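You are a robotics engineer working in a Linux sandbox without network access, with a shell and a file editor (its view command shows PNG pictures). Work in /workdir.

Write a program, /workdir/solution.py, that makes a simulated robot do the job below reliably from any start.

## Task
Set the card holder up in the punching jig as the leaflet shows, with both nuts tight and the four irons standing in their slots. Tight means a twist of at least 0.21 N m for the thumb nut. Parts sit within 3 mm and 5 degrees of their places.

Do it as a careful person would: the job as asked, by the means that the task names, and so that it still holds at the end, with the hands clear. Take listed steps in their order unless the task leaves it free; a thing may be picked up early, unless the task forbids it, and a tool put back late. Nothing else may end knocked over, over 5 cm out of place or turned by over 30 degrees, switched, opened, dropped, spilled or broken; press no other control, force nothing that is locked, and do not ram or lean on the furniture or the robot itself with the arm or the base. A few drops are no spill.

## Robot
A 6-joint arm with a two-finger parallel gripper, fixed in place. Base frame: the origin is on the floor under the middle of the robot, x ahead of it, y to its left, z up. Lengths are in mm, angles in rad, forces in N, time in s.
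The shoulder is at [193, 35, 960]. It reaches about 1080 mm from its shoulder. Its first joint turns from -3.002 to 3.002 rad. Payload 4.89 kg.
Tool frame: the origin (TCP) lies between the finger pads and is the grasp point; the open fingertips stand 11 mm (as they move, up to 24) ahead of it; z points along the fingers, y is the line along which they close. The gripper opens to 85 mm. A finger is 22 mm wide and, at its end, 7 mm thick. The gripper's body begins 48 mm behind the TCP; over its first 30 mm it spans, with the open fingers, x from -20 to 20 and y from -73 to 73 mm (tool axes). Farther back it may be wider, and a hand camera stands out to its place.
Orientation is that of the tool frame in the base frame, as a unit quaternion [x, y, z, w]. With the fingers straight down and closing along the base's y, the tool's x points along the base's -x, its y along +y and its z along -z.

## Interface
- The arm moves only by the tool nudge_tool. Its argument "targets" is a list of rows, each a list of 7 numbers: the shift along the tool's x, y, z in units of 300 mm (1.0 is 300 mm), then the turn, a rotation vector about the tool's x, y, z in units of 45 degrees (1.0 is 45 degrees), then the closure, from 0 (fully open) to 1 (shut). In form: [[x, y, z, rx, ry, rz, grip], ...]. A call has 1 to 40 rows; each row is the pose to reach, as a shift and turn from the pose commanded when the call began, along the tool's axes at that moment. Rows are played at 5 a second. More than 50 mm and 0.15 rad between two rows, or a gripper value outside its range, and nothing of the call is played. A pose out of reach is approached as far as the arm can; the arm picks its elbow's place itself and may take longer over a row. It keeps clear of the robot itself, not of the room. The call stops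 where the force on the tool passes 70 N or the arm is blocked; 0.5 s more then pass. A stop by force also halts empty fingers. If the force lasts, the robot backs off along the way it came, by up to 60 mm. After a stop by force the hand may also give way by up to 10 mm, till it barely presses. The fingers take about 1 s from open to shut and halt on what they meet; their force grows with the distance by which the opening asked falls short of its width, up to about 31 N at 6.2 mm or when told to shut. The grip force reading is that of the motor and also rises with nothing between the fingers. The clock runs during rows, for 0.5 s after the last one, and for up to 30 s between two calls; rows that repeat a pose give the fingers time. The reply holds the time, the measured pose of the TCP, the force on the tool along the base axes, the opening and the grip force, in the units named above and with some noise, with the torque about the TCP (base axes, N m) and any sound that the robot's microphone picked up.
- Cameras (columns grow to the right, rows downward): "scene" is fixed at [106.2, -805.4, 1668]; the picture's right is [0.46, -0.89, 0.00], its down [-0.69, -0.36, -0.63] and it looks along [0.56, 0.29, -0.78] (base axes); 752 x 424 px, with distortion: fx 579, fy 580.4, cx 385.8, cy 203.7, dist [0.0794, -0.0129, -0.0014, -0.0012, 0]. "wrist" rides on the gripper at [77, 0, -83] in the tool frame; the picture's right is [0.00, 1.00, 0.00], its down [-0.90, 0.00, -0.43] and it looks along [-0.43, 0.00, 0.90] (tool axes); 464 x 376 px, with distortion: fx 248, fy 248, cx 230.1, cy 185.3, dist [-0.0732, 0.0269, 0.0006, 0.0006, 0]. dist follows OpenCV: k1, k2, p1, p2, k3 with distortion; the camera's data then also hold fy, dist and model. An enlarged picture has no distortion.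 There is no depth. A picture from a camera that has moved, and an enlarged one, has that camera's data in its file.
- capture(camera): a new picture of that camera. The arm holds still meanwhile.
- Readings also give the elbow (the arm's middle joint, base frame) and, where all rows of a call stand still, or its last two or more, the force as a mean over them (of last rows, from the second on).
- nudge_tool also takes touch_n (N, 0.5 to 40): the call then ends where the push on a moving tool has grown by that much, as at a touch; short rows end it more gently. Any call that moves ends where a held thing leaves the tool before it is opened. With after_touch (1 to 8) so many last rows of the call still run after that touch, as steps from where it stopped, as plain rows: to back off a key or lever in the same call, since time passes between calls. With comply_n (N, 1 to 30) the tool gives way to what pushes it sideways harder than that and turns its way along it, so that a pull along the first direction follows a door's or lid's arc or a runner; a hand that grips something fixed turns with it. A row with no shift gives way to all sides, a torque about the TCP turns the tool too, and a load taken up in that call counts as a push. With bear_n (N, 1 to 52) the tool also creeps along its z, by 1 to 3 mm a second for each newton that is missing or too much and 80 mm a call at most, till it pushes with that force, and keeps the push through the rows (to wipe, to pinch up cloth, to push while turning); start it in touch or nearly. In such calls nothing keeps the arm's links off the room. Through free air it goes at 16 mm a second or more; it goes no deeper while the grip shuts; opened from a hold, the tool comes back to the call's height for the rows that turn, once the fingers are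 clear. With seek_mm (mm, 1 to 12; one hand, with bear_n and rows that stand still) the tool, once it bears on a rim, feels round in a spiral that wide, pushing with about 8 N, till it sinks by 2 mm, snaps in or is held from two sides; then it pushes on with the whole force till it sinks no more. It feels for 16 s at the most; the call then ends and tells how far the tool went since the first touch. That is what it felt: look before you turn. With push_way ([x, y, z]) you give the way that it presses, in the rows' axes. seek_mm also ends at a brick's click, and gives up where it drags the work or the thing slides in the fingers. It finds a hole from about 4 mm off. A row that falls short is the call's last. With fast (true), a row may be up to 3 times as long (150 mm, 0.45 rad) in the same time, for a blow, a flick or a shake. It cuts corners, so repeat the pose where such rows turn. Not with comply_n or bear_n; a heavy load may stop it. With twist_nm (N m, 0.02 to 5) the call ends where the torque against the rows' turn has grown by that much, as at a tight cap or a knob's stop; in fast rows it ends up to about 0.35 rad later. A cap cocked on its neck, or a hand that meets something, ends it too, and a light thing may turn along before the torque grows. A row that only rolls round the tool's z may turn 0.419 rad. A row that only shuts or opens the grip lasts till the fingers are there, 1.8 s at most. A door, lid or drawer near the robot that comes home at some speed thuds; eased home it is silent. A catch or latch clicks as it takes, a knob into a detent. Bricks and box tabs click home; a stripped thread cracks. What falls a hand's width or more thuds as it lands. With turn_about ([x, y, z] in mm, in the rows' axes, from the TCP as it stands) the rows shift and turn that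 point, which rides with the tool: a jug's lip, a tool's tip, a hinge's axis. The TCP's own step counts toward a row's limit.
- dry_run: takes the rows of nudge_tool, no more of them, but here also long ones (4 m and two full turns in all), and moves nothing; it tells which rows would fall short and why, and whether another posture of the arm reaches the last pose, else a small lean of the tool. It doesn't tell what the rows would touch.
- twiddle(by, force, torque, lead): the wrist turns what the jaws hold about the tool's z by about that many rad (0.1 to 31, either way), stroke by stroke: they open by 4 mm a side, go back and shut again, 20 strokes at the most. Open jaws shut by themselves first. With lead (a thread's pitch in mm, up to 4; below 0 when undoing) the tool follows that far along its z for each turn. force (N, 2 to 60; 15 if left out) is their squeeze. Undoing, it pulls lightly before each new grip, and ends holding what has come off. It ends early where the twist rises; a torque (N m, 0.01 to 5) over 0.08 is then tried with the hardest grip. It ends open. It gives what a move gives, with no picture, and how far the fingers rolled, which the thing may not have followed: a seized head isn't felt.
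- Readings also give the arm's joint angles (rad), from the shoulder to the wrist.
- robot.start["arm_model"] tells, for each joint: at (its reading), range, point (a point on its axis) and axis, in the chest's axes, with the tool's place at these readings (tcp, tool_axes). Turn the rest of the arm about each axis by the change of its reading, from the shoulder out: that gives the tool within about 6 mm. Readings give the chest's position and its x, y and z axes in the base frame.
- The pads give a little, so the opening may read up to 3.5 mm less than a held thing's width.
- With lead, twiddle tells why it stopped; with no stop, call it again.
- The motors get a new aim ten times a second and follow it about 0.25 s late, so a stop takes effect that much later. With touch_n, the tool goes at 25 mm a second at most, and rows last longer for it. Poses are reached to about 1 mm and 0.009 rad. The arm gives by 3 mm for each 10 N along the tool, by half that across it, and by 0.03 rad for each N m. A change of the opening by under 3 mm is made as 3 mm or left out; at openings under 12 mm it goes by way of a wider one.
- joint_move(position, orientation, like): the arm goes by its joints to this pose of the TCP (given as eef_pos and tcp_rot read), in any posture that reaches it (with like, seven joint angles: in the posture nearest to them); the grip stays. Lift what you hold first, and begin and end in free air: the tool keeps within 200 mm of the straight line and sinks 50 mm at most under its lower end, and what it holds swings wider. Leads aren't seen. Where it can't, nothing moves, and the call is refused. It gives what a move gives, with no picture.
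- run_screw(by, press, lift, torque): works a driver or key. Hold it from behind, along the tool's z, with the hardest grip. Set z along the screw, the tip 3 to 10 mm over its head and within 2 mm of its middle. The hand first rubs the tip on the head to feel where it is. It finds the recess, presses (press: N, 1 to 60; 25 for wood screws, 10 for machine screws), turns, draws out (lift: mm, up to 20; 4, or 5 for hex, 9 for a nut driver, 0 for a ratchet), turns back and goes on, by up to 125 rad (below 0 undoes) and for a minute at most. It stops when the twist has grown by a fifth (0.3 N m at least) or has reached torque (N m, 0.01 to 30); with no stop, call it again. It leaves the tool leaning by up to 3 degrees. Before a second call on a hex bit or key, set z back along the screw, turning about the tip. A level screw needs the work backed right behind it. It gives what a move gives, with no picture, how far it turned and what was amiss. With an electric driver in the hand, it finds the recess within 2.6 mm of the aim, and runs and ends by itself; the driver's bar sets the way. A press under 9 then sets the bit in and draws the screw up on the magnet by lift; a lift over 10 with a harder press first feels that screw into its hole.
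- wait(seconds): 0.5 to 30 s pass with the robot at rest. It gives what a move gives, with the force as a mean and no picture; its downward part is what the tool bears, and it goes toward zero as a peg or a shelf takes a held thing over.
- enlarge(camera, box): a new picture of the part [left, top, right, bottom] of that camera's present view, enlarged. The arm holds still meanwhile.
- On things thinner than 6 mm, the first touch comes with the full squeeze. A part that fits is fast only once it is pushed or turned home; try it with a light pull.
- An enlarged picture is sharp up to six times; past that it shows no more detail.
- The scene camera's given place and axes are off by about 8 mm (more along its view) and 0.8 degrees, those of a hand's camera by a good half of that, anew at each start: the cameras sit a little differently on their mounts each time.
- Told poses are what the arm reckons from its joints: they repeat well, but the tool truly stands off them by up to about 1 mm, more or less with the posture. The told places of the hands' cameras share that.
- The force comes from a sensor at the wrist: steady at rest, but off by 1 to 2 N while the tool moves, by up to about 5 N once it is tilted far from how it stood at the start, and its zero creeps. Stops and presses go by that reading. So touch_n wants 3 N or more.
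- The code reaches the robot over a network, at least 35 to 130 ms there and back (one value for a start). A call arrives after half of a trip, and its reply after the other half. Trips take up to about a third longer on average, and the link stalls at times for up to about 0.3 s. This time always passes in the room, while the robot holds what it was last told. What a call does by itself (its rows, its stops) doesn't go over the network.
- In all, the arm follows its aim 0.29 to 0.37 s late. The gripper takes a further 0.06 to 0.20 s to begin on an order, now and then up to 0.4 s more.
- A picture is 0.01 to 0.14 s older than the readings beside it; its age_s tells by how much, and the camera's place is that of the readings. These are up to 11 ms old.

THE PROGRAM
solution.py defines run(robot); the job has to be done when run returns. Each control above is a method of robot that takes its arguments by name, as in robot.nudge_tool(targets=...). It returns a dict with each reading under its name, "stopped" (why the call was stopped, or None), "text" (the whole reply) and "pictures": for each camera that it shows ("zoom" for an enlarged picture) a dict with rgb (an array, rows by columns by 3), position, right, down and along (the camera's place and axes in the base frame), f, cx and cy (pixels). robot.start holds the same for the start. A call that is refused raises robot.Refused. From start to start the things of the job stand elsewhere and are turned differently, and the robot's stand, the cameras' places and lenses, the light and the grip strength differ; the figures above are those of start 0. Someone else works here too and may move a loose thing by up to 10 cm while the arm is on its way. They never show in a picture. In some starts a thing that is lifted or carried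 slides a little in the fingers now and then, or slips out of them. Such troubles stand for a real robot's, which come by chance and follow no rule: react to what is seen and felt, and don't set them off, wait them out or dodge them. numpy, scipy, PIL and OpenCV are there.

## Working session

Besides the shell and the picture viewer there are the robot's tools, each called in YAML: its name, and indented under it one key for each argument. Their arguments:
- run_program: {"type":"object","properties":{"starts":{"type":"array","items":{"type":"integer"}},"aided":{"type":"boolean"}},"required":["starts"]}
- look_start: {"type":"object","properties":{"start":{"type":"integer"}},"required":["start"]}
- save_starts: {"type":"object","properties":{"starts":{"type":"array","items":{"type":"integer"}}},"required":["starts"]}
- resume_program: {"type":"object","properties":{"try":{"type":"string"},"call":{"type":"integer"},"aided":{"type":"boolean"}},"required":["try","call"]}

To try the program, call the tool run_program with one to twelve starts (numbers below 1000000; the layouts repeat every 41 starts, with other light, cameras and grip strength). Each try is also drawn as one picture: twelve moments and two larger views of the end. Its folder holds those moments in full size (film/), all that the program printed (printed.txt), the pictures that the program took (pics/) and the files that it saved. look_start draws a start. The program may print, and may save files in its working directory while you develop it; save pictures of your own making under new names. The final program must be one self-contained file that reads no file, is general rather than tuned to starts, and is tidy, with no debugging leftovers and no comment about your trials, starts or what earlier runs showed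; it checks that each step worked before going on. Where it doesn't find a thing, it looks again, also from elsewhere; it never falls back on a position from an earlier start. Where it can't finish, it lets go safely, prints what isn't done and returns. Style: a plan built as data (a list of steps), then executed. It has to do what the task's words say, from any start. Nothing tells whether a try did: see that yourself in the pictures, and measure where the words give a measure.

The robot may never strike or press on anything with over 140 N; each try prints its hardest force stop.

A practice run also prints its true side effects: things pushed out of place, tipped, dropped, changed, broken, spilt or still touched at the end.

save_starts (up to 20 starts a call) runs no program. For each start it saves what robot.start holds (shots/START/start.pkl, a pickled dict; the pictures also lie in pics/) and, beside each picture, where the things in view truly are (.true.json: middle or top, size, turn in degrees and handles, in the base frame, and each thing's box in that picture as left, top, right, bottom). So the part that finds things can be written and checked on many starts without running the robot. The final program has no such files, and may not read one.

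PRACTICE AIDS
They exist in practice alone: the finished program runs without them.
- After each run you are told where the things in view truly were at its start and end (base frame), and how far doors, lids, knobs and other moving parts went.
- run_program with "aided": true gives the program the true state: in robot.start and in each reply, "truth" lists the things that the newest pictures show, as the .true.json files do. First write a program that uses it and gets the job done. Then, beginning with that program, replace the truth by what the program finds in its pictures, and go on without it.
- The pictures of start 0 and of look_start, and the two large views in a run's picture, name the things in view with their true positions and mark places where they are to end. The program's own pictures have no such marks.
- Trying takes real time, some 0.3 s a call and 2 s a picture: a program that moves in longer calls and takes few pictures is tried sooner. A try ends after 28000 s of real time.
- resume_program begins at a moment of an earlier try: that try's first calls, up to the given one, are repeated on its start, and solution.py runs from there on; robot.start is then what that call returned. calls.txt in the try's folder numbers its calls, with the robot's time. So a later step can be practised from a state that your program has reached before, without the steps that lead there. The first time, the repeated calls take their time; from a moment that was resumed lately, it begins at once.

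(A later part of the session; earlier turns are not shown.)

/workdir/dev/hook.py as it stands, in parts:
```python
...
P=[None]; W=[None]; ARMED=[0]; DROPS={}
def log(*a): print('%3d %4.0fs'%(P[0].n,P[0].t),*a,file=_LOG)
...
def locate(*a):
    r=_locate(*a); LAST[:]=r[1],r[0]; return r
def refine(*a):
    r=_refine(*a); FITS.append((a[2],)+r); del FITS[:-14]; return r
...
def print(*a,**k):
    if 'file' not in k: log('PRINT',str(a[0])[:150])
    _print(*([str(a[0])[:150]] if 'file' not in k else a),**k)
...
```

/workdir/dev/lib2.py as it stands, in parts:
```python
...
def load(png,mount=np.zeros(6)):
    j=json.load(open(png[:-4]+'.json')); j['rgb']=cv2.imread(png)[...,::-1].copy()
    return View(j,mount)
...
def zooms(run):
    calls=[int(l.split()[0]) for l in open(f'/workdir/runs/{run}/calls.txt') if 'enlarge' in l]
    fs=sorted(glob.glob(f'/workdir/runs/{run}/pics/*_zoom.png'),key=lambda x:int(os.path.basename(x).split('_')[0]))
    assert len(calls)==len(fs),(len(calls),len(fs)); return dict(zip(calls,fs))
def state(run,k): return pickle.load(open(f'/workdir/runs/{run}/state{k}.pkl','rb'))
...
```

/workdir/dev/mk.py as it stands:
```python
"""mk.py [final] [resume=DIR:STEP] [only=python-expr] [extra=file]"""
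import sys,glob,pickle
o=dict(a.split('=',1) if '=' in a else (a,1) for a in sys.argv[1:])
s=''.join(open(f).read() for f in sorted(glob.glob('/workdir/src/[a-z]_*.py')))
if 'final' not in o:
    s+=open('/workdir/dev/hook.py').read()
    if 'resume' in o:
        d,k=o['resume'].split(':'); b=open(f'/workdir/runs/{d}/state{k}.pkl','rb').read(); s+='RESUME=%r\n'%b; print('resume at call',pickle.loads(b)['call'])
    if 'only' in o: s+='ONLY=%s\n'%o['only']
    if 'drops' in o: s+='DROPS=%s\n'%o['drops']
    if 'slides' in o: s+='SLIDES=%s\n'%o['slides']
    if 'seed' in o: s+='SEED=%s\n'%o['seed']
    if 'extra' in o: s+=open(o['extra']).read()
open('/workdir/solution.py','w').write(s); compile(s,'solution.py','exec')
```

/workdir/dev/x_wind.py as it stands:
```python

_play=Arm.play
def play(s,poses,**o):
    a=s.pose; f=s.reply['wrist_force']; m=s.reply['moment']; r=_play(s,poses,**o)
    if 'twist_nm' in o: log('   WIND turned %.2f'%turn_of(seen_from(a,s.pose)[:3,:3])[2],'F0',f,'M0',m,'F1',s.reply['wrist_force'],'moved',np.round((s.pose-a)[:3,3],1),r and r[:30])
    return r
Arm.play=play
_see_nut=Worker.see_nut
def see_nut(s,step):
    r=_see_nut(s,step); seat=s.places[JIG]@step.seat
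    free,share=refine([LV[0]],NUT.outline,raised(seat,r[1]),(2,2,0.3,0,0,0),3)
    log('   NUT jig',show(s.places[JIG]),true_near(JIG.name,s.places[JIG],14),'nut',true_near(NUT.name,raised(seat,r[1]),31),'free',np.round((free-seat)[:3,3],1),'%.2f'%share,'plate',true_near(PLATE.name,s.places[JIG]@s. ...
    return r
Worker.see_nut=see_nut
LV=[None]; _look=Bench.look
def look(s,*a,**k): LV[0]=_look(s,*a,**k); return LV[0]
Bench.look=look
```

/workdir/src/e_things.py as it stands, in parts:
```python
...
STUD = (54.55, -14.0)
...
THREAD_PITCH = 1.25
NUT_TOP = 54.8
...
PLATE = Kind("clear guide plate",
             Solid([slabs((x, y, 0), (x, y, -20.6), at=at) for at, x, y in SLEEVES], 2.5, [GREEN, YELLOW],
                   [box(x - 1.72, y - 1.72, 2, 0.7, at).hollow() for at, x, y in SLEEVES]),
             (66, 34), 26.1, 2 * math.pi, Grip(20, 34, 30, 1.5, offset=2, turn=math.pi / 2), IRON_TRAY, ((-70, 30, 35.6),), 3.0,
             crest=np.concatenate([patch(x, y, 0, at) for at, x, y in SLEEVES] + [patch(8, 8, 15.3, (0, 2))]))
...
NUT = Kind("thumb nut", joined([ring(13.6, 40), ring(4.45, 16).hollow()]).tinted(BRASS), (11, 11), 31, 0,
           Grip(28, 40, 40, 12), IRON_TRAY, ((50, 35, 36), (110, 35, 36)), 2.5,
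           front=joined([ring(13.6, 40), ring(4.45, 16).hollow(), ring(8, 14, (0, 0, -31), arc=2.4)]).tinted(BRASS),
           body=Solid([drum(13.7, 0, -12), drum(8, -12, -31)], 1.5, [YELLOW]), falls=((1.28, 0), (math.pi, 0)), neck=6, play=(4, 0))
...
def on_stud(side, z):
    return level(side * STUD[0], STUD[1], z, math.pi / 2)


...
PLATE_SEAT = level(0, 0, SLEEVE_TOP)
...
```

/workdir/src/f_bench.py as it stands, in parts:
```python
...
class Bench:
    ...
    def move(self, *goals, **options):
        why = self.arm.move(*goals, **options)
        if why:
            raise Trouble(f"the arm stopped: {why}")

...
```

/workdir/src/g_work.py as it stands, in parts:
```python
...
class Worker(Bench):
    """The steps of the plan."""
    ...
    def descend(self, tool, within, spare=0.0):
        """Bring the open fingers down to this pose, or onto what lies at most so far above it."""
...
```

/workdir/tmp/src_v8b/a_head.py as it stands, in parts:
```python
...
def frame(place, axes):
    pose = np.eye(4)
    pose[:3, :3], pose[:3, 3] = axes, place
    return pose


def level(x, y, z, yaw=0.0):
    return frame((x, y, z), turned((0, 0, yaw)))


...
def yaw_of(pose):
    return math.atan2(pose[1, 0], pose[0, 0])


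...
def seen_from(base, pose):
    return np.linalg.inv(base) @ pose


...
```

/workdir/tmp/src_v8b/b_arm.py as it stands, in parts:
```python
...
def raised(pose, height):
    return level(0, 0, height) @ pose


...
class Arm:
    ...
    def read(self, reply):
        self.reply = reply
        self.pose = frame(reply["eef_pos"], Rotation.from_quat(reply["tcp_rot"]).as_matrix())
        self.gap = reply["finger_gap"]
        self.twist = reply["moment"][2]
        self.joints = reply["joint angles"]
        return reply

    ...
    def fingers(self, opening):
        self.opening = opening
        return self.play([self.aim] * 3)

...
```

```bash
cd /workdir && cat > dev/m2.py <<'E'
exec(open('/workdir/dev/lib2.py').read())
run=sys.argv[1]; ref=sys.argv[2]; lo,hi=int(sys.argv[3]),int(sys.argv[4])
st=state(ref,1); mount=st['mount']; jig0=st['places']['punching jig']; z=zooms(run)
def rel(p): q=seen_from(jig0,p); return '(%.1f %.1f %.1f y%.1f rx%.1f ry%.1f)'%(*q[:3,3],math.degrees(yaw_of(q)),*np.degrees([-q[1,2],q[0,2]]))
plate=jig0@PLATE_SEAT; cs=[c for c in z if lo<=c<=hi]
for c in cs:
    v=load(z[c],mount)
    if v.focal[0]>700:
        side=np.sign(seen_from(plate,frame(v.eye,np.eye(3)))[0,3]); seat=plate@np.linalg.inv(PLATE_SEAT)@on_stud(side,NUT_TOP)
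        p,s=locate([v],NUT.outline,seat,(3,3,0.05,0,0,0),8,0); print(c,'   nut',rel(p),'%.2f'%s,'vs plate',np.round(seen_from(plate,p)[:2,3]-(side*STUD[0],STUD[1]),1))
    else:
        p,s=locate([v],PLATE.outline,plate,(3,3,0,0,0,0.03),20,0.2); q,s2=refine([v],PLATE.outline,p,(3,3,2,0.05,0.05,0.03),2)
        if s>.3: plate=p
        print(c,'plate',rel(p),'%.2f'%s,'free',rel(q),'%.2f'%s2)
E
python3 dev/m2.py 061_start411 063_start411 280 520; awk '/STEP 13 /{s=1} /STEP 20 /{s=0} s' runs/063_start411/log.txt | cut -c1-200
```

```text
282 plate (0.6 -0.4 40.1 y0.0 rx-0.0 ry0.0) 0.69 free (0.7 -0.4 40.5 y0.1 rx0.6 ry0.3) 0.90
283    nut (54.8 -10.0 54.8 y90.0 rx-0.0 ry0.0) 0.32 vs plate [-0.3  4.4]
290 plate (0.6 -0.3 40.1 y0.0 rx-0.0 ry0.0) 0.72 free (0.7 -0.3 40.3 y0.0 rx0.7 ry0.3) 0.92
291    nut (54.9 -12.1 54.8 y90.0 rx-0.0 ry0.0) 0.39 vs plate [-0.3  2.2]
302 plate (0.6 -0.2 40.1 y0.0 rx-0.0 ry0.0) 0.69 free (0.6 -0.2 40.4 y0.0 rx0.7 ry0.3) 0.93
303    nut (55.0 -13.9 54.8 y90.0 rx-0.0 ry0.0) 0.70 vs plate [-0.1  0.3]
306 plate (0.8 0.1 40.1 y0.1 rx-0.0 ry0.0) 0.83 free (0.7 0.1 40.3 y0.1 rx0.7 ry-0.1) 0.92
307    nut (-54.3 -13.6 54.8 y90.1 rx-0.0 ry0.0) 0.62 vs plate [-0.5  0.4]
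316 plate (0.7 -0.2 40.1 y0.0 rx-0.0 ry0.0) 0.87 free (0.7 -0.2 40.3 y0.1 rx0.6 ry0.0) 0.92
317    nut (-54.4 -14.0 54.8 y90.0 rx-0.0 ry0.0) 0.72 vs plate [-0.6  0.2]
327 plate (0.6 -0.3 40.1 y0.1 rx-0.0 ry0.0) 0.84 free (0.6 -0.3 40.3 y0.2 rx0.7 ry0.0) 0.92
328    nut (-54.3 -14.5 54.8 y90.1 rx-0.0 ry0.0) 0.81 vs plate [-0.4 -0.1]
340 plate (0.8 0.1 40.1 y0.1 rx-0.0 ry0.0) 0.85 free (0.8 0.1 40.2 y0.2 rx0.5 ry-0.1) 0.91
341    nut (-54.1 -14.4 54.8 y90.1 rx-0.0 ry0.0) 0.86 vs plate [-0.4 -0.4]
352 plate (0.2 -0.5 40.1 y-0.1 rx-0.0 ry0.0) 0.93 free (0.3 -0.6 40.4 y-0.2 rx0.3 ry-0.2) 0.91
353    nut (54.9 -14.5 54.8 y89.9 rx-0.0 ry0.0) 0.80 vs plate [0.2 0.1]
364 plate (0.3 0.3 40.1 y0.3 rx-0.0 ry0.0) 0.83 free (0.3 0.3 40.1 y0.3 rx0.3 ry-0.3) 0.94
365    nut (-54.5 -14.8 54.8 y90.3 rx-0.0 ry0.0) 0.84 vs plate [-0.4 -0.8]
377 plate (-1.8 -2.8 40.1 y2.0 rx-0.0 ry0.0) 0.87 free (-1.8 -2.7 40.0 y1.9 rx0.3 ry-0.3) 0.93
380 plate (-1.8 -2.2 40.1 y2.0 rx-0.0 ry0.0) 0.87 free (-1.9 -2.2 40.1 y1.9 rx0.2 ry-0.3) 0.94
381    nut (-56.0 -19.4 54.8 y92.0 rx-0.0 ry0.0) 0.87 vs plate [-0.2 -1.3]
393 plate (-4.1 -5.4 40.1 y3.3 rx-0.0 ry0.0) 0.88 free (-4.1 -5.3 40.0 y3.2 rx0.4 ry-0.4) 0.93
397 plate (-4.0 -5.3 40.1 y3.3 rx-0.0 ry0.0) 0.86 free (-4.1 -5.3 40.2 y3.2 rx0.3 ry-0.4) 0.94
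398    nut (-57.9 -23.6 54.8 y93.3 rx-0.0 ry0.0) 0.92 vs plate [-0.3 -1.1]
407 plate (-6.1 -8.8 40.1 y5.2 rx-0.0 ry0.0) 0.85 free (-6.2 -8.8 40.2 y5.1 rx0.3 ry-0.3) 0.93
410 plate (-6.1 -8.7 40.1 y5.1 rx-0.0 ry0.0) 0.83 free (-6.2 -8.7 40.2 y5.1 rx0.3 ry-0.3) 0.86
411    nut (-59.4 -28.6 54.8 y95.1 rx-0.0 ry0.0) 0.88 vs plate [-0.3 -1.1]
419 plate (-8.3 -12.0 40.1 y6.8 rx-0.0 ry0.0) 0.86 free (-8.4 -12.0 40.1 y6.8 rx0.3 ry-0.3) 0.93
422 plate (-8.1 -11.7 40.1 y6.8 rx-0.0 ry0.0) 0.79 free (-8.2 -11.7 40.3 y6.8 rx0.4 ry-0.3) 0.83
423    nut (-60.7 -33.3 54.8 y96.8 rx-0.0 ry0.0) 0.81 vs plate [-0.2 -1.2]
435 plate (-10.7 -18.3 40.1 y9.5 rx-0.0 ry0.0) 0.23 free (-10.8 -18.2 40.1 y9.2 rx-0.3 ry-0.8) 0.27
438 plate (-10.6 -16.9 40.1 y9.6 rx-0.0 ry0.0) 0.63 free (-11.0 -17.2 43.3 y9.7 rx-0.3 ry1.0) 0.62
441 plate (-10.8 -16.5 40.1 y9.5 rx-0.0 ry0.0) 0.80 free (-10.8 -16.4 40.0 y9.4 rx0.4 ry-0.3) 0.82
442    nut (-62.2 -40.5 54.8 y99.5 rx-0.0 ry0.0) 0.92 vs plate [-0.2 -1.2]
451 plate (-12.5 -20.2 40.1 y11.6 rx-0.0 ry0.0) 0.83 free (-12.5 -20.1 39.9 y11.5 rx0.4 ry-0.3) 0.85
454 plate (-12.7 -20.7 40.1 y11.1 rx-0.0 ry0.0) 0.66 free (-12.8 -20.9 43.2 y11.6 rx-0.5 ry1.0) 0.64
457 plate (-12.5 -20.2 40.1 y11.5 rx-0.0 ry0.0) 0.72 free (-12.6 -20.1 40.1 y11.5 rx0.5 ry-0.3) 0.73
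458    nut (-63.1 -46.0 54.8 y101.5 rx-0.0 ry0.0) 0.86 vs plate [-0.2 -1.2]
471 plate (-16.7 -20.8 40.1 y10.7 rx-0.0 ry0.0) 0.77 free (-16.5 -20.9 40.6 y10.6 rx0.7 ry-0.0) 0.91
474 plate (-16.3 -20.9 40.1 y10.9 rx-0.0 ry0.0) 0.63 free (-16.6 -21.1 43.4 y11.0 rx-0.1 ry1.1) 0.60
477 plate (-16.7 -20.7 40.1 y10.7 rx-0.0 ry0.0) 0.76 free (-16.6 -20.7 40.4 y10.6 rx0.7 ry0.0) 0.93
478    nut (39.8 -24.9 54.8 y100.7 rx-0.0 ry0.0) 0.76 vs plate [ 0.2 -0.7]
488 plate (-16.3 -20.6 40.1 y10.7 rx-0.0 ry0.0) 0.58 free (-16.3 -20.5 40.3 y10.6 rx0.8 ry-0.3) 0.85
489    nut (-67.3 -45.5 54.8 y100.7 rx-0.0 ry0.0) 0.89 vs plate [-0.2 -1.1]
502 plate (-16.8 -20.5 40.1 y10.6 rx-0.0 ry0.0) 0.73 free (-16.7 -20.6 40.8 y10.6 rx0.7 ry-0.0) 0.93
503    nut (39.7 -24.8 54.8 y100.6 rx-0.0 ry0.0) 0.78 vs plate [ 0.2 -0.6]
510 plate (-16.7 -20.7 40.1 y10.7 rx-0.0 ry0.0) 0.67 free (-16.7 -20.7 40.4 y10.5 rx0.8 ry0.0) 0.93
513 plate (-16.8 -20.6 40.1 y10.7 rx-0.0 ry0.0) 0.86 free (-16.8 -20.6 40.5 y10.6 rx1.0 ry-0.3) 0.84
516 plate (-16.6 -20.5 40.1 y10.6 rx-0.0 ry0.0) 0.75 free (-16.5 -20.5 39.9 y10.6 rx0.3 ry-0.9) 0.85
519    nut (39.6 -24.3 54.8 y100.6 rx-0.0 ry0.0) 0.00 vs plate [0. 0.]
284  657s STEP 13 screw home the left thumb nut (real 837s)
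288  660s  nut rise 1.5 0.83 0.83 0.83
288  660s    NUT jig [669.5 -310.1 763.3 y-90.0 t0.0] T[0.5 0.1 0.7] y0 t0 nut T[0.5 0.6 0.4] y-72 t0 free [-0.9  0.2  1.8] 0.87 plate T[ 0.7 -0.3 -1.3] y0 t0
296  679s    MOMENT [-0.08, 0.07, 0.07] 27.6 25.1
296  679s    WIND turned 2.30 F0 [1.3, -0.4, 0.3] M0 [-0.02, -0.06, 0.0] F1 [2.7, 2.4, 0.3] moved [-0.1  0.6 -0.5] None
301  685s  nut rise 1.2 0.86 0.86 0.73
301  685s    NUT jig [669.5 -310.0 763.3 y-90.0 t0.0] T[0.5 0.  0.7] y0 t0 nut T[0.5 0.4 0.7] y-24 t0 free [-1.   0.1  1.5] 0.88 plate T[ 0.7 -0.4 -1.3] y0 t0
306  700s    MOMENT [0.03, 0.07, 0.05] 28.0 25.3
306  700s    WIND turned 2.29 F0 [-1.5, 0.3, 1.0] M0 [0.04, 0.05, 0.01] F1 [-0.3, 4.4, 3.3] moved [-0.1  1.8 -0.4] None
311  706s  nut rise 0.4 0.85 0.85 0.05
311  706s    NUT jig [669.3 -309.9 763.3 y-90.0 t0.0] T[ 0.7 -0.1  0.7] y0 t0 nut T[0.7 0.3 0.5] y25 t0 free [-0.7  0.   0.6] 0.90 plate T[ 0.9 -0.6 -1.3] y0 t0
317  723s    MOMENT [-0.04, -0.07, 0.05] 27.2 25.4
317  723s    WIND turned 2.30 F0 [2.1, -1.2, 0.6] M0 [0.03, -0.04, 0.02] F1 [-0.4, 4.0, 3.4] moved [ 0.   1.3 -0.6] None
322  729s  nut rise 0.5 0.83 0.83 0.15
322  729s    NUT jig [669.4 -310.0 763.3 y-90.0 t0.0] T[ 0.6 -0.   0.7] y-0 t0 nut T[0.6 0.4 0.4] y73 t0 free [-1.   0.2  0.8] 0.93 plate T[ 0.8 -0.4 -1.3] y0 t0
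328  746s    STOP nudge_tool stopped in row 20: the torque grew by the amount asked; the commanded  [656.1, -255.4, 829.9]
328  746s    MOMENT [-0.11, -0.07, -0.09] 27.2 25.6
328  746s    WIND turned 1.84 F0 [-1.1, 0.9, 1.2] M0 [-0.06, 0.01, 0.01] F1 [-0.6, 1.1, 0.9] moved [ 0.5  0.6 -0.3] stopped in row 20: the torque 
330  749s STEP 14 screw home the right thumb nut (real 984s)
334  752s  nut rise 0.9 0.81 0.81 0.81
334  752s    NUT jig [669.4 -309.4 763.3 y-89.8 t0.0] T[ 0.6 -0.6  0.7] y-0 t0 nut T[ 0.4 -1.   1. ] y29 t0 free [-0.8 -0.5  1.2] 0.82 plate T[ 0.8 -0.1 -1.3] y-0 t1
338  766s    MOMENT [-0.1, -0.03, 0.06] 27.2 25.7
338  766s    WIND turned 2.30 F0 [1.5, -0.6, 1.0] M0 [-0.07, -0.1, 0.03] F1 [3.0, -1.6, 2.5] moved [ 0.  -0.1 -0.5] None
343  772s  nut rise 0.9 0.81 0.82 0.82
343  772s    NUT jig [669.4 -309.7 763.3 y-89.8 t0.0] T[ 0.6 -0.3  0.7] y-0 t0 nut T[ 0.4 -0.8 -0. ] y76 t0 free [-1.  -0.3  1.3] 0.91 plate T[ 0.8  0.2 -1.3] y0 t0
351  792s    MOMENT [0.0, -0.06, 0.02] 27.6 25.7
351  792s    WIND turned 2.30 F0 [1.0, -0.4, 1.3] M0 [-0.06, -0.09, 0.02] F1 [-0.4, -0.1, 0.7] moved [ 0.   0.3 -0.4] None
356  798s  nut rise 0.6 0.85 0.86 0.86
356  798s    NUT jig [669.1 -309.5 763.3 y-89.9 t0.0] T[ 0.9 -0.5  0.7] y-0 t0 nut T[ 0.8 -1.   0.3] y-56 t0 free [-0.7 -0.3  0.8] 0.89 plate T[ 1.1  0.  -1.3] y0 t0
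362  814s    STOP nudge_tool stopped in row 21: the torque grew by the amount asked; the commanded  [655.4, -363.8, 830.2]
362  814s    MOMENT [0.01, -0.02, -0.09] 28.0 25.8
362  814s    WIND turned 1.93 F0 [2.4, -0.8, 1.0] M0 [-0.1, -0.12, 0.02] F1 [-0.1, -0.2, 0.6] moved [-0.2  0.5 -0.4] stopped in row 21: the torque 
364  817s STEP 15 tighten the left thumb nut (real 1086s)
368  820s  nut rise 0.2 0.80 0.80 0.24
368  820s    NUT jig [669.1 -310.1 763.3 y-89.9 t0.0] T[0.9 0.1 0.7] y-0 t0 nut T[ 0.9  0.5 -0.3] y-21 t0 free [-0.9  0.2  0.5] 0.89 plate T[ 1.1 -0.4 -1.3] y0 t0
375  834s    STOP nudge_tool stopped in row 6: the torque grew by the amount asked; the commanded p [654.9, -255.2, 830.2]
375  834s    MOMENT [0.0, 0.01, 0.0] 27.6 25.5
375  834s    WIND turned 0.06 F0 [-1.6, 2.4, 0.9] M0 [-0.03, -0.1, 0.06] F1 [-0.5, 1.0, 0.7] moved [0.3 0.1 0.1] stopped in row 6: the torque g
377  837s STEP 16 tighten the right thumb nut (real 1111s)
381  840s  nut rise 0.4 0.92 0.93 0.93
381  840s    NUT jig [669.1 -309.8 763.3 y-90.0 t0.0] T[ 0.9 -0.2  0.7] y-0 t0 nut T[ 0.9 -0.6 -0.5] y13 t0 free [-0.7 -0.2  0.7] 0.96 plate T[ 1.1 -0.6 -1.3] y0 t0
385  859s    STOP nudge_tool stopped in row 35: the torque grew by the amount asked; the commanded  [655.5, -364.2, 830.4]
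385  859s    MOMENT [0.0, -0.02, -0.12] 27.2 26.5
385  859s    WIND turned 0.66 F0 [-0.7, 1.2, 1.2] M0 [0.01, 0.0, 0.04] F1 [-0.2, -0.1, 0.7] moved [0.6 0.  0.2] stopped in row 35: the torque 
387  862s STEP 17 retighten the left thumb nut (real 1166s)
391  864s  nut rise 0.3 0.95 0.95 0.11
391  864s    NUT jig [669.2 -309.9 763.3 y-90.0 t0.0] T[ 0.8 -0.1  0.7] y-0 t0 nut T[ 0.9  0.3 -0.4] y-24 t0 free [-0.9  0.2  0.6] 0.91 plate T[ 1.  -0.6 -1.3] y0 t0
397  875s    STOP nudge_tool stopped in row 4: the torque grew by the amount asked; the commanded p [654.9, -255.1, 830.0]
397  875s    MOMENT [-0.06, -0.08, -0.09] 27.2 25.6
397  875s    WIND turned 0.02 F0 [0.0, -0.9, 1.2] M0 [-0.06, 0.02, 0.02] F1 [-0.4, 0.2, 0.7] moved [ 0.1  0.  -0.1] stopped in row 4: the torque g
399  878s STEP 18 retighten the right thumb nut (real 1185s)
403  881s  nut rise 0.2 0.93 0.96 0.20
403  881s    NUT jig [669.0 -309.8 763.3 y-89.9 t0.0] T[ 1.  -0.2  0.7] y-0 t0 nut T[ 0.9 -0.6 -0.3] y-1 t0 free [-0.7 -0.   0.4] 0.96 plate T[ 1.2 -0.6 -1.3] y0 t0
409  894s    STOP nudge_tool stopped in row 10: the torque grew by the amount asked; the commanded  [655.2, -364.3, 830.2]
409  894s    MOMENT [-0.03, -0.05, -0.12] 27.2 25.8
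409  894s    WIND turned 0.15 F0 [0.0, 0.3, 0.7] M0 [-0.02, 0.09, 0.01] F1 [-0.2, 0.2, 0.7] moved [0. 0. 0.] stopped in row 10: the torque 
411  897s STEP 19 gauge the clear guide plate (real 1213s)
418  904s  gauge [0.6 -0.2 0.0 y-0.2 t0.0] -> [0.6 -0.2 0.0 y-0.3 t0.0] jig [-0.0 0.3 0.0 y0.1 t0.0] 0.85 0.83 T[ 0.7 -0.2  0.7] y-0 t0 T[ 0.9 -0.6 -1.3] y0 t0
```

```bash
cd /workdir && cat dev/x_wind.py > dev/x_wind2.py && cat >> dev/x_wind2.py <<'E'
def probe(s,step):
    arm=s.arm
    for k in range(4):
        tool,rise=s.see_nut(step)
        s.descend(tool@level(0,0,0,-0.35),0.35)
        m0=np.array(arm.reply['moment']); f0=np.array(arm.reply['wrist_force']); arm.fingers(0); base=arm.aim
        log('  closed',np.round(arm.pose[:3,:3].T@(arm.reply['wrist_force']-f0),1),np.round(arm.reply['moment']-m0,2),arm.gap)
        if k==0:
            why=arm.play([base@level(0,0,THREAD_PITCH*t/6.283,t) for t in np.arange(0,.7,.02)],twist_nm=0.3)
            log('  end',np.round(arm.pose[:3,:3].T@(arm.reply['wrist_force']-f0),1),np.round(arm.reply['moment']-m0,2),arm.gap)
        else:
            for a in np.arange(0,.7,.06):
                _play(arm,[base@level(0,0,THREAD_PITCH*t/6.283,t) for t in a+np.array([.02,.04,.06])])
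                log('  seg %.2f'%(a+.06),np.round(arm.pose[:3,:3].T@(arm.reply['wrist_force']-f0),1),np.round(arm.reply['moment']-m0,2),arm.gap,[t['yaw'] for t in getattr(P[0],'last',[]) if 'nut' in t['name']])
        arm.fingers(40); s.move(raised(arm.aim,30),stride=15)
    s.see_nut(step)
Worker.tighten=probe
E
python3 dev/mk.py resume=063_start411:15 only=[15] extra=dev/x_wind2.py
```

```text
resume at call 364
```

resume_program:
  try: "061_start411"
  call: 361
  aided: true

```text
start 411: the program ran to its end; ended at 930 s after 94 calls; force stops 0; side effects: none; picture: runs/064_start411/film.png
truly, at the start (base frame, mm): punching jig middle [670.0, -310.0, 775.0], turned -90.0 degrees; punching pad middle [638.0, 118.0, 760.0], turned -88.0 degrees; tan back panel middle [637.0, -7.0, 764.0], turned -92.0 degrees; brown pocket panel middle [637.0, -132.0, 764.0], turned -87.0 degrees; clear guide plate middle [611.0, -510.0, 779.0], turned -89.0 degrees; fibre washer middle [536.0, -466.0, 765.0], turned -89.0 degrees; fibre washer middle [536.0, -516.0, 765.0], turned -89.0 degrees; narrow stitching iron middle [534.0, -656.0, 807.0], turned -89.0 degrees; narrow stitching iron middle [533.0, -566.0, 807.0], turned -89.0 degrees; wide stitching iron middle [534.0, -701.0, 807.0], turned -89.0 degrees; wide stitching iron middle [533.0, -611.0, 807.0], turned -89.0 degrees; thumb nut middle [617.0, -630.0, 770.0], turned -89.0 degrees; thumb nut middle [618.0, -690.0, 770.0], turned -89.0 degrees; leather tray middle [637.0, -7.0, 756.0], turned -90.0 degrees
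truly, at the end (base frame, mm): punching jig middle [648.0, -296.0, 775.0], turned -78.0 degrees; punching pad middle [648.0, -296.0, 769.0], turned -78.0 degrees; tan back panel middle [648.0, -296.0, 775.0], turned -78.0 degrees; brown pocket panel middle [633.0, -299.0, 777.0], turned -79.0 degrees; clear guide plate middle [648.0, -296.0, 798.0], turned -78.0 degrees; fibre washer middle [623.0, -245.0, 785.0], turned -18.0 degrees; fibre washer middle [646.0, -351.0, 786.0], turned -17.0 degrees; narrow stitching iron middle [534.0, -656.0, 807.0], turned -89.0 degrees; narrow stitching iron middle [533.0, -566.0, 807.0], turned -89.0 degrees; wide stitching iron middle [534.0, -701.0, 807.0], turned -89.0 degrees; wide stitching iron middle [533.0, -611.0, 807.0], turned -89.0 degrees; thumb nut middle [622.0, -245.0, 803.0], turned 177.0 degrees; thumb nut middle [645.0, -352.0, 803.0], turned 151.0 degrees; leather tray middle [637.0, -6.0, 756.0], turned -90.0 degrees; iron tray middle [582.0, -580.0, 765.0], turned -89.0 degrees; leather card holder middle [956.0, -182.0, 751.0], turned -69.0 degrees
```

```bash
cd /workdir && cut -c1-200 runs/064_start411/log.txt
```

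```text
364    0s STEP 15 tighten the left thumb nut (real 1033s)
368  799s  nut rise -0.5 0.86 0.81 0.07
368  799s    NUT jig [669.4 -309.6 763.3 y-89.4 t0.0] T[ 0.6 -0.4  0.7] y-1 t0 nut T[1.2 0.2 0.4] y41 t0 free [-0.8 -0.2 -0.2] 0.86 plate T[ 0.8  0.2 -2.3] y-0 t0
371  806s   closed [ 4.3  3.9 -3.5] [-0.06  0.1   0.09] 27.2
372  815s    MOMENT [-0.07, 0.09, 0.11] 27.6 25.0
372  815s    WIND turned 0.68 F0 [-6.1, 1.8, 4.5] M0 [-0.03, 0.03, 0.11] F1 [-5.9, 5.1, 4.4] moved [-0.2  0.8 -0.5] None
372  815s   end [ 6.6  3.5 -3.4] [-0.1   0.16  0.09] 27.6
376  820s  glance punching jig 0.86 [-2.6 -3.5 40.1 y1.7 t0.0]
381  824s  nut rise -0.6 0.80 0.83 0.05
381  824s    NUT jig [666.1 -306.8 763.3 y-87.5 t0.0] T[-0.1 -0.2  0.7] y-1 t0 nut T[ 0.3 -0.1  0.5] y13 t0 free [-1.1 -0.3 -0.3] 0.92 plate T[ 1.1  0.3 -2.3] y-0 t0
384  830s   closed [ 0.9  3.5 -1. ] [0.   0.06 0.02] 27.2
385  832s   seg 0.06 [ 1.4  5.  -1. ] [-0.09  0.1   0.02] 27.2 [-145.0, 135.0]
386  833s   seg 0.12 [1.  3.1 0. ] [-0.04  0.05 -0.02] 27.2 [-148.0, 133.0]
387  834s   seg 0.18 [ 2.7  5.7 -0.9] [-0.07  0.06  0.01] 27.2 [-152.0, 131.0]
388  836s   seg 0.24 [ 2.9  5.8 -1.3] [0.   0.17 0.02] 27.2 [-155.0, 132.0]
389  837s   seg 0.30 [ 1.2  5.  -0.2] [-0.06  0.1   0.05] 27.2 [-158.0, 132.0]
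390  838s   seg 0.36 [ 0.2  4.3 -0.2] [-0.06  0.05  0.1 ] 27.2 [-161.0, 132.0]
391  840s   seg 0.42 [ 4.1  5.8 -1.3] [-0.06  0.12  0.12] 27.2 [-164.0, 133.0]
392  841s   seg 0.48 [1.6 3.8 0. ] [-0.02 -0.05  0.13] 27.2 [-167.0, 133.0]
393  842s   seg 0.54 [ 6.8  5.5 -4.3] [0.02 0.15 0.15] 27.2 [-170.0, 136.0]
394  843s   seg 0.60 [ 4.9  2.8 -4.9] [0.01 0.13 0.09] 27.2 [-173.0, 137.0]
395  845s   seg 0.66 [ 5.3  2.8 -3.9] [-0.02  0.14  0.11] 27.6 [-174.0, 138.0]
396  846s   seg 0.72 [ 5.6  2.5 -4.7] [-0.01  0.22  0.  ] 27.6 [-174.0, 138.0]
400  852s  glance punching jig 0.87 [-3.0 -4.9 40.1 y2.4 t0.0]
404  854s  nut rise -0.8 0.73 0.79 0.05
404  854s    NUT jig [661.2 -303.4 763.3 y-84.9 t0.0] T[-0.2 -0.6  0.7] y-0 t0 nut T[ 0.6 -0.7  0.7] y-4 t0 free [-0.8 -0.4 -0.5] 0.83 plate T[ 0.9 -0.1 -2.3] y0 t0
409  864s   closed [ 4.8  2.8 -3.6] [-0.05  0.11  0.01] 28.0
410  865s   seg 0.06 [ 3.4  4.9 -7.3] [ 0.07  0.09 -0.04] 28.0 [175.0, 146.0]
411  866s   seg 0.12 [ 5.1  7.7 -1.4] [ 0.01  0.16 -0.13] 27.6 [176.0, 146.0]
412  868s   seg 0.18 [ 4.3  6.  -0.1] [-0.09  0.04 -0.02] 26.8 [180.0, 145.0]
413  869s   seg 0.24 [3.5 4.6 0.3] [-0.04  0.04  0.14] 27.2 [179.0, 145.0]
414  870s   seg 0.30 [ 5.1  4.9 -3.4] [-0.07  0.21  0.16] 27.6 [178.0, 145.0]
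415  872s   seg 0.36 [ 4.2  4.1 -1.3] [-0.06  0.16  0.09] 27.6 [177.0, 145.0]
416  873s   seg 0.42 [ 2.9  5.2 -2.6] [-0.01  0.07  0.07] 28.0 [177.0, 144.0]
417  874s   seg 0.48 [4.1 4.2 0.8] [-0.09  0.1  -0.01] 28.0 [177.0, 144.0]
418  876s   seg 0.54 [ 7.4  4.7 -3.5] [ 0.01  0.19 -0.08] 28.0 [177.0, 144.0]
419  877s   seg 0.60 [5.1 3.1 0.5] [-0.09  0.1  -0.07] 27.6 [178.0, 145.0]
420  878s   seg 0.66 [ 5.8  2.2 -0.8] [-0.04  0.16 -0.21] 27.2 [180.0, 145.0]
421  880s   seg 0.72 [ 3.1  1.6 -1.3] [-0.03  0.16  0.01] 27.2 [-179.0, 145.0]
425  885s  glance punching jig 0.85 [-4.9 -6.6 40.1 y3.7 t0.0]
429  888s  nut rise -0.9 0.76 0.76 0.12
429  888s    NUT jig [654.5 -298.9 763.3 y-81.0 t0.0] T[-0.5 -1.1  0.7] y0 t0 nut T[-0.2 -0.8  0.8] y-14 t0 free [-0.9 -0.5 -0.5] 0.82 plate T[ 0.6  0.5 -2.3] y0 t0
434  897s   closed [ 2.4  4.6 -1.6] [-0.08  0.11  0.03] 28.0
435  898s   seg 0.06 [2.2 4.2 0. ] [-0.04  0.06 -0.04] 28.0 [180.0, 146.0]
436  900s   seg 0.12 [ 3.4  7.3 -2.6] [ 0.03  0.14 -0.07] 27.6 [-180.0, 146.0]
437  901s   seg 0.18 [3.7 5.2 0.5] [-0.07  0.09 -0.11] 27.2 [-178.0, 146.0]
438  902s   seg 0.24 [ 5.4  9.3 -5.6] [0.05 0.26 0.09] 27.2 [-178.0, 146.0]
439  904s   seg 0.30 [2.9 6.8 0.3] [0.03 0.1  0.11] 27.2 [-180.0, 147.0]
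440  905s   seg 0.36 [ 4.6  7.3 -5.2] [0.05 0.32 0.1 ] 27.6 [180.0, 147.0]
441  906s   seg 0.42 [ 3.9  7.5 -6.3] [0.06 0.1  0.06] 27.6 [179.0, 147.0]
442  908s   seg 0.48 [-0.1  2.4  0.6] [-0.06  0.02  0.05] 28.0 [179.0, 147.0]
443  909s   seg 0.54 [3.6 4.6 0.6] [-0.01  0.04  0.  ] 28.0 [179.0, 148.0]
444  910s   seg 0.60 [1.8 1.5 1.1] [-0.11 -0.11 -0.08] 28.0 [179.0, 148.0]
445  912s   seg 0.66 [ 5.8  4.  -1.7] [ 0.13  0.13 -0.18] 27.6 [-179.0, 149.0]
446  913s   seg 0.72 [4.8 3.  0.3] [ 0.03  0.11 -0.04] 26.8 [-177.0, 149.0]
450  919s  glance punching jig 0.23 [-4.3 -9.2 40.1 y3.4 t0.0]
456  927s  glance punching jig 0.79 [0.2 1.2 40.1 y0.3 t0.0]
457  927s  nut rise -0.8 0.76 0.73 0.05
457  927s    NUT jig [647.4 -295.1 763.3 y-77.3 t0.0] T[ 0.6 -0.9  0.7] y-1 t0 nut T[ 0.2 -0.1  0.7] y-16 t0 free [-0.8 -0.5 -0.5] 0.82 plate T[ 0.6 -0.3 -2.3] y-0 t0
458  930s END real 1633s
```

```bash
cd /workdir && echo 063_411; python3 dev/m2.py 063_start411 063_start411 250 410 | cut -c1-110 | paste - - | awk '{print $1,$3,$4,$6,"|",$10,$11,$12,$14,$15,"|",$19,$20,$21,$(NF-2),$(NF-1),$NF}'; echo 061_423; python3 dev/m2.py 061_start423 063_start423 270 460 | cut -c1-110; sed -n 280,460p runs/061_start423/calls.txt | awk '{d=$2-p; p=$2; if(d>3.4&&NR>1) printf "%s:%s:%.1f ", $1,substr($4,1,1),d}'
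```

```text
063_411
252 (0.2 -0.2 y-0.2 | free (0.3 -0.2 y-0.4 rx0.9 | nut (63.3 -20.2 [ 8.6 -5.8]
260 (54.6 -10.4 y89.8 | vs plate [-0.1 ] 263 | 40.1 y-0.4 rx-0.0 rx0.7 ry0.2) 0.88
264 (54.6 -9.5 y89.6 | vs plate [-0.4 273 plate | y-0.4 rx-0.0 ry0.0) rx0.7 ry0.2) 0.92
274 (54.7 -11.5 y89.6 | vs plate [-0.4 283 plate | y-0.4 rx-0.0 ry0.0) rx0.7 ry0.3) 0.90
284 (54.6 -13.7 y89.6 | vs plate [-0.4 287 plate | y-0.3 rx-0.0 ry0.0) rx0.7 ry-0.0) 0.91
288 (-54.5 -13.2 y89.7 | vs plate [-0.8 300 plate | y-0.3 rx-0.0 ry0.0) rx0.7 ry-0.1) 0.91
301 (-54.5 -13.6 y89.7 | vs plate [-0.7 ] 310 | 40.1 y-0.3 rx-0.0 rx0.7 ry0.0) 0.93
311 (-54.5 -14.2 y89.7 | vs plate [-0.6 321 plate | y-0.3 rx-0.0 ry0.0) rx0.7 ry-0.0) 0.93
322 (-54.5 -14.3 y89.7 | vs plate [-0.7 333 plate | y-0.1 rx-0.0 ry0.0) rx0.5 ry-0.2) 0.91
334 (54.6 -13.7 y89.9 | vs plate [-0.1 342 plate | y-0.1 rx-0.0 ry0.0) rx0.7 ry-0.2) 0.93
343 (54.8 -13.9 y89.9 | vs plate [-0.2 355 plate | y-0.2 rx-0.0 ry0.0) rx0.7 ry0.1) 0.92
356 (54.5 -14.4 y89.8 | vs plate [-0.2 367 plate | y-0.2 rx-0.0 ry0.0) rx0.7 ry-0.1) 0.90
368 (-54.5 -14.6 y89.8 | vs plate [-0.7 380 plate | y-0.3 rx-0.0 ry0.0) rx0.7 ry0.2) 0.93
381 (54.8 -14.5 y89.7 | vs plate [-0.3 ] 390 | 40.1 y-0.3 rx-0.0 rx0.7 ry0.0) 0.91
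391 (-54.7 -14.5 y89.7 | vs plate [-0.8 402 plate | y-0.2 rx-0.0 ry0.0) rx0.8 ry0.3) 0.93
403 (54.6 -14.6 y89.8 | vs plate [-0.5   |    plate [-0.5 -0.1]
061_423
270 plate (-0.0 0.0 40.1 y-0.0 rx-0.0 ry0.0) 0.00 free (-0.0 0.0 40.1 y-0.0 rx-0.0 ry0.0) 0.00
272    nut (54.5 -14.0 54.8 y90.0 rx-0.0 ry0.0) 0.00 vs plate [-0.  0.]
280 plate (-0.7 0.9 40.1 y-0.1 rx-0.0 ry0.0) 0.58 free (-0.6 0.9 40.2 y-0.1 rx0.8 ry0.0) 0.64
281    nut (53.8 -10.1 54.8 y89.9 rx-0.0 ry0.0) 0.17 vs plate [-0.1  3.1]
292    nut (54.5 -9.4 54.8 y89.9 rx-0.0 ry0.0) 0.41 vs plate [0.7 3.8]
295 plate (-0.4 0.9 40.1 y-0.0 rx-0.0 ry0.0) 0.77 free (-0.3 0.8 40.4 y-0.0 rx0.6 ry0.2) 0.88
296    nut (55.4 -10.3 54.8 y90.0 rx-0.0 ry0.0) 0.25 vs plate [1.3 2.9]
303 plate (-0.4 0.9 40.1 y-0.0 rx-0.0 ry0.0) 0.88 free (-0.4 0.9 40.3 y-0.1 rx0.6 ry0.1) 0.92
304    nut (54.6 -11.1 54.8 y90.0 rx-0.0 ry0.0) 0.45 vs plate [0.5 2. ]
313 plate (-0.4 1.0 40.1 y-0.1 rx-0.0 ry0.0) 0.76 free (-0.3 0.9 40.5 y-0.1 rx0.6 ry0.2) 0.92
314    nut (54.6 -12.7 54.8 y89.9 rx-0.0 ry0.0) 0.63 vs plate [0.5 0.4]
317 plate (-0.1 1.0 40.1 y-0.0 rx-0.0 ry0.0) 0.84 free (-0.1 1.1 40.1 y0.0 rx0.5 ry-0.1) 0.90
318    nut (-54.4 -12.3 54.8 y90.0 rx-0.0 ry0.0) 0.56 vs plate [0.2 0.6]
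327 plate (-0.2 1.3 40.1 y-0.1 rx-0.0 ry0.0) 0.86 free (-0.2 1.3 40.2 y0.0 rx0.5 ry-0.1) 0.88
328    nut (-54.7 -12.3 54.8 y89.9 rx-0.0 ry0.0) 0.65 vs plate [0.  0.4]
339 plate (-0.2 1.3 40.1 y-0.0 rx-0.0 ry0.0) 0.86 free (-0.2 1.3 40.2 y0.0 rx0.6 ry-0.0) 0.90
340    nut (-54.5 -12.6 54.8 y90.0 rx-0.0 ry0.0) 0.66 vs plate [0.2 0. ]
353 plate (-0.1 1.4 40.1 y0.0 rx-0.0 ry0.0) 0.86 free (-0.2 1.3 40.4 y0.0 rx0.5 ry-0.1) 0.93
354    nut (-54.5 -12.9 54.8 y90.0 rx-0.0 ry0.0) 0.77 vs plate [ 0.1 -0.2]
365 plate (0.0 1.1 40.1 y-0.0 rx-0.0 ry0.0) 0.86 free (0.0 1.1 40.1 y0.0 rx0.6 ry-0.1) 0.91
366    nut (-54.5 -13.4 54.8 y90.0 rx-0.0 ry0.0) 0.77 vs plate [ 0.1 -0.5]
376 plate (-0.3 1.5 40.1 y0.1 rx-0.0 ry0.0) 0.83 free (-0.4 1.4 40.2 y-0.0 rx0.1 ry-0.4) 0.88
377    nut (-54.6 -13.6 54.8 y90.1 rx-0.0 ry0.0) 0.87 vs plate [ 0.2 -0.9]
393 plate (-1.7 -1.6 40.1 y-0.2 rx-0.0 ry0.0) 0.33 free (-3.5 -1.7 40.3 y-0.3 rx-0.0 ry-0.4) 0.90
396 plate (-3.3 -1.6 40.1 y-0.1 rx-0.0 ry0.0) 0.91 free (-3.4 -1.6 40.2 y-0.2 rx0.2 ry-0.2) 0.93
397    nut (51.5 -15.8 54.8 y89.9 rx-0.0 ry0.0) 0.76 vs plate [ 0.3 -0.1]
409 plate (-3.0 -1.4 40.1 y0.1 rx-0.0 ry0.0) 0.63 free (-3.1 -1.4 40.5 y0.0 rx0.7 ry-0.4) 0.90
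410    nut (-57.7 -16.4 54.8 y90.1 rx-0.0 ry0.0) 0.87 vs plate [-0.1 -1. ]
420 plate (-3.4 -1.7 40.1 y-0.1 rx-0.0 ry0.0) 0.79 free (-3.4 -1.8 40.5 y-0.2 rx0.7 ry-0.3) 0.92
421    nut (51.4 -15.6 54.8 y89.9 rx-0.0 ry0.0) 0.77 vs plate [0.3 0.2]
430 plate (-3.1 -1.5 40.1 y0.0 rx-0.0 ry0.0) 0.62 free (-3.2 -1.5 40.4 y-0.0 rx0.7 ry-0.5) 0.91
431    nut (-57.8 -16.5 54.8 y90.0 rx-0.0 ry0.0) 0.83 vs plate [-0.1 -1. ]
440 plate (-3.5 -1.9 40.1 y0.0 rx-0.0 ry0.0) 0.82 free (-3.4 -2.1 40.7 y-0.1 rx0.6 ry-0.3) 0.92
441    nut (51.5 -15.7 54.8 y90.0 rx-0.0 ry0.0) 0.82 vs plate [0.4 0.1]
449 plate (-3.3 -1.8 40.1 y0.1 rx-0.0 ry0.0) 0.87 free (-3.3 -1.8 40.2 y-0.0 rx0.5 ry-0.2) 0.91
452 plate (-3.7 -1.9 40.1 y0.1 rx-0.0 ry0.0) 0.86 free (-3.6 -2.0 40.5 y-0.0 rx0.9 ry-0.4) 0.86
455 plate (-3.3 -1.8 40.1 y0.0 rx-0.0 ry0.0) 0.76 free (-3.4 -1.9 40.4 y-0.0 rx0.5 ry-0.5) 0.85
458    nut (51.3 -15.8 54.8 y90.0 rx-0.0 ry0.0) 0.00 vs plate [-0. -0.]
299:t:56.2 301:n:4.9 309:t:54.7 323:n:7.1 335:n:5.5 349:n:5.5 361:n:5.6 372:n:5.9 386:n:5.6 
```

```bash
cd /workdir && ls && wc -l src/*.py && cat dev/mk.py && cat dev/ed.py
```

```text
dev
pics
runs
shots
solution.py
src
start0
tmp
   87 src/a_head.py
  181 src/b_arm.py
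  219 src/c_eye.py
   94 src/d_search.py
  286 src/e_things.py
  352 src/f_bench.py
  426 src/g_work.py
 1645 total
"""mk.py [final] [resume=DIR:STEP] [only=python-expr] [extra=file]"""
import sys,glob,pickle
o=dict(a.split('=',1) if '=' in a else (a,1) for a in sys.argv[1:])
s=''.join(open(f).read() for f in sorted(glob.glob('/workdir/src/[a-z]_*.py')))
if 'final' not in o:
    s+=open('/workdir/dev/hook.py').read()
    if 'resume' in o:
        d,k=o['resume'].split(':'); b=open(f'/workdir/runs/{d}/state{k}.pkl','rb').read(); s+='RESUME=%r\n'%b; print('resume at call',pickle.loads(b)['call'])
    if 'only' in o: s+='ONLY=%s\n'%o['only']
    if 'drops' in o: s+='DROPS=%s\n'%o['drops']
    if 'slides' in o: s+='SLIDES=%s\n'%o['slides']
    if 'seed' in o: s+='SEED=%s\n'%o['seed']
    if 'extra' in o: s+=open(o['extra']).read()
open('/workdir/solution.py','w').write(s); compile(s,'solution.py','exec')
def sub(f,a,b,n=1):
    import glob
    f=glob.glob('/workdir/src/'+f+'_*.py')[0] if len(f)==1 else f
    s=open(f).read(); assert s.count(a)>=1,(f,a); assert n==0 or s.count(a)==n,(f,a,s.count(a)); open(f,'w').write(s.replace(a,b))
```

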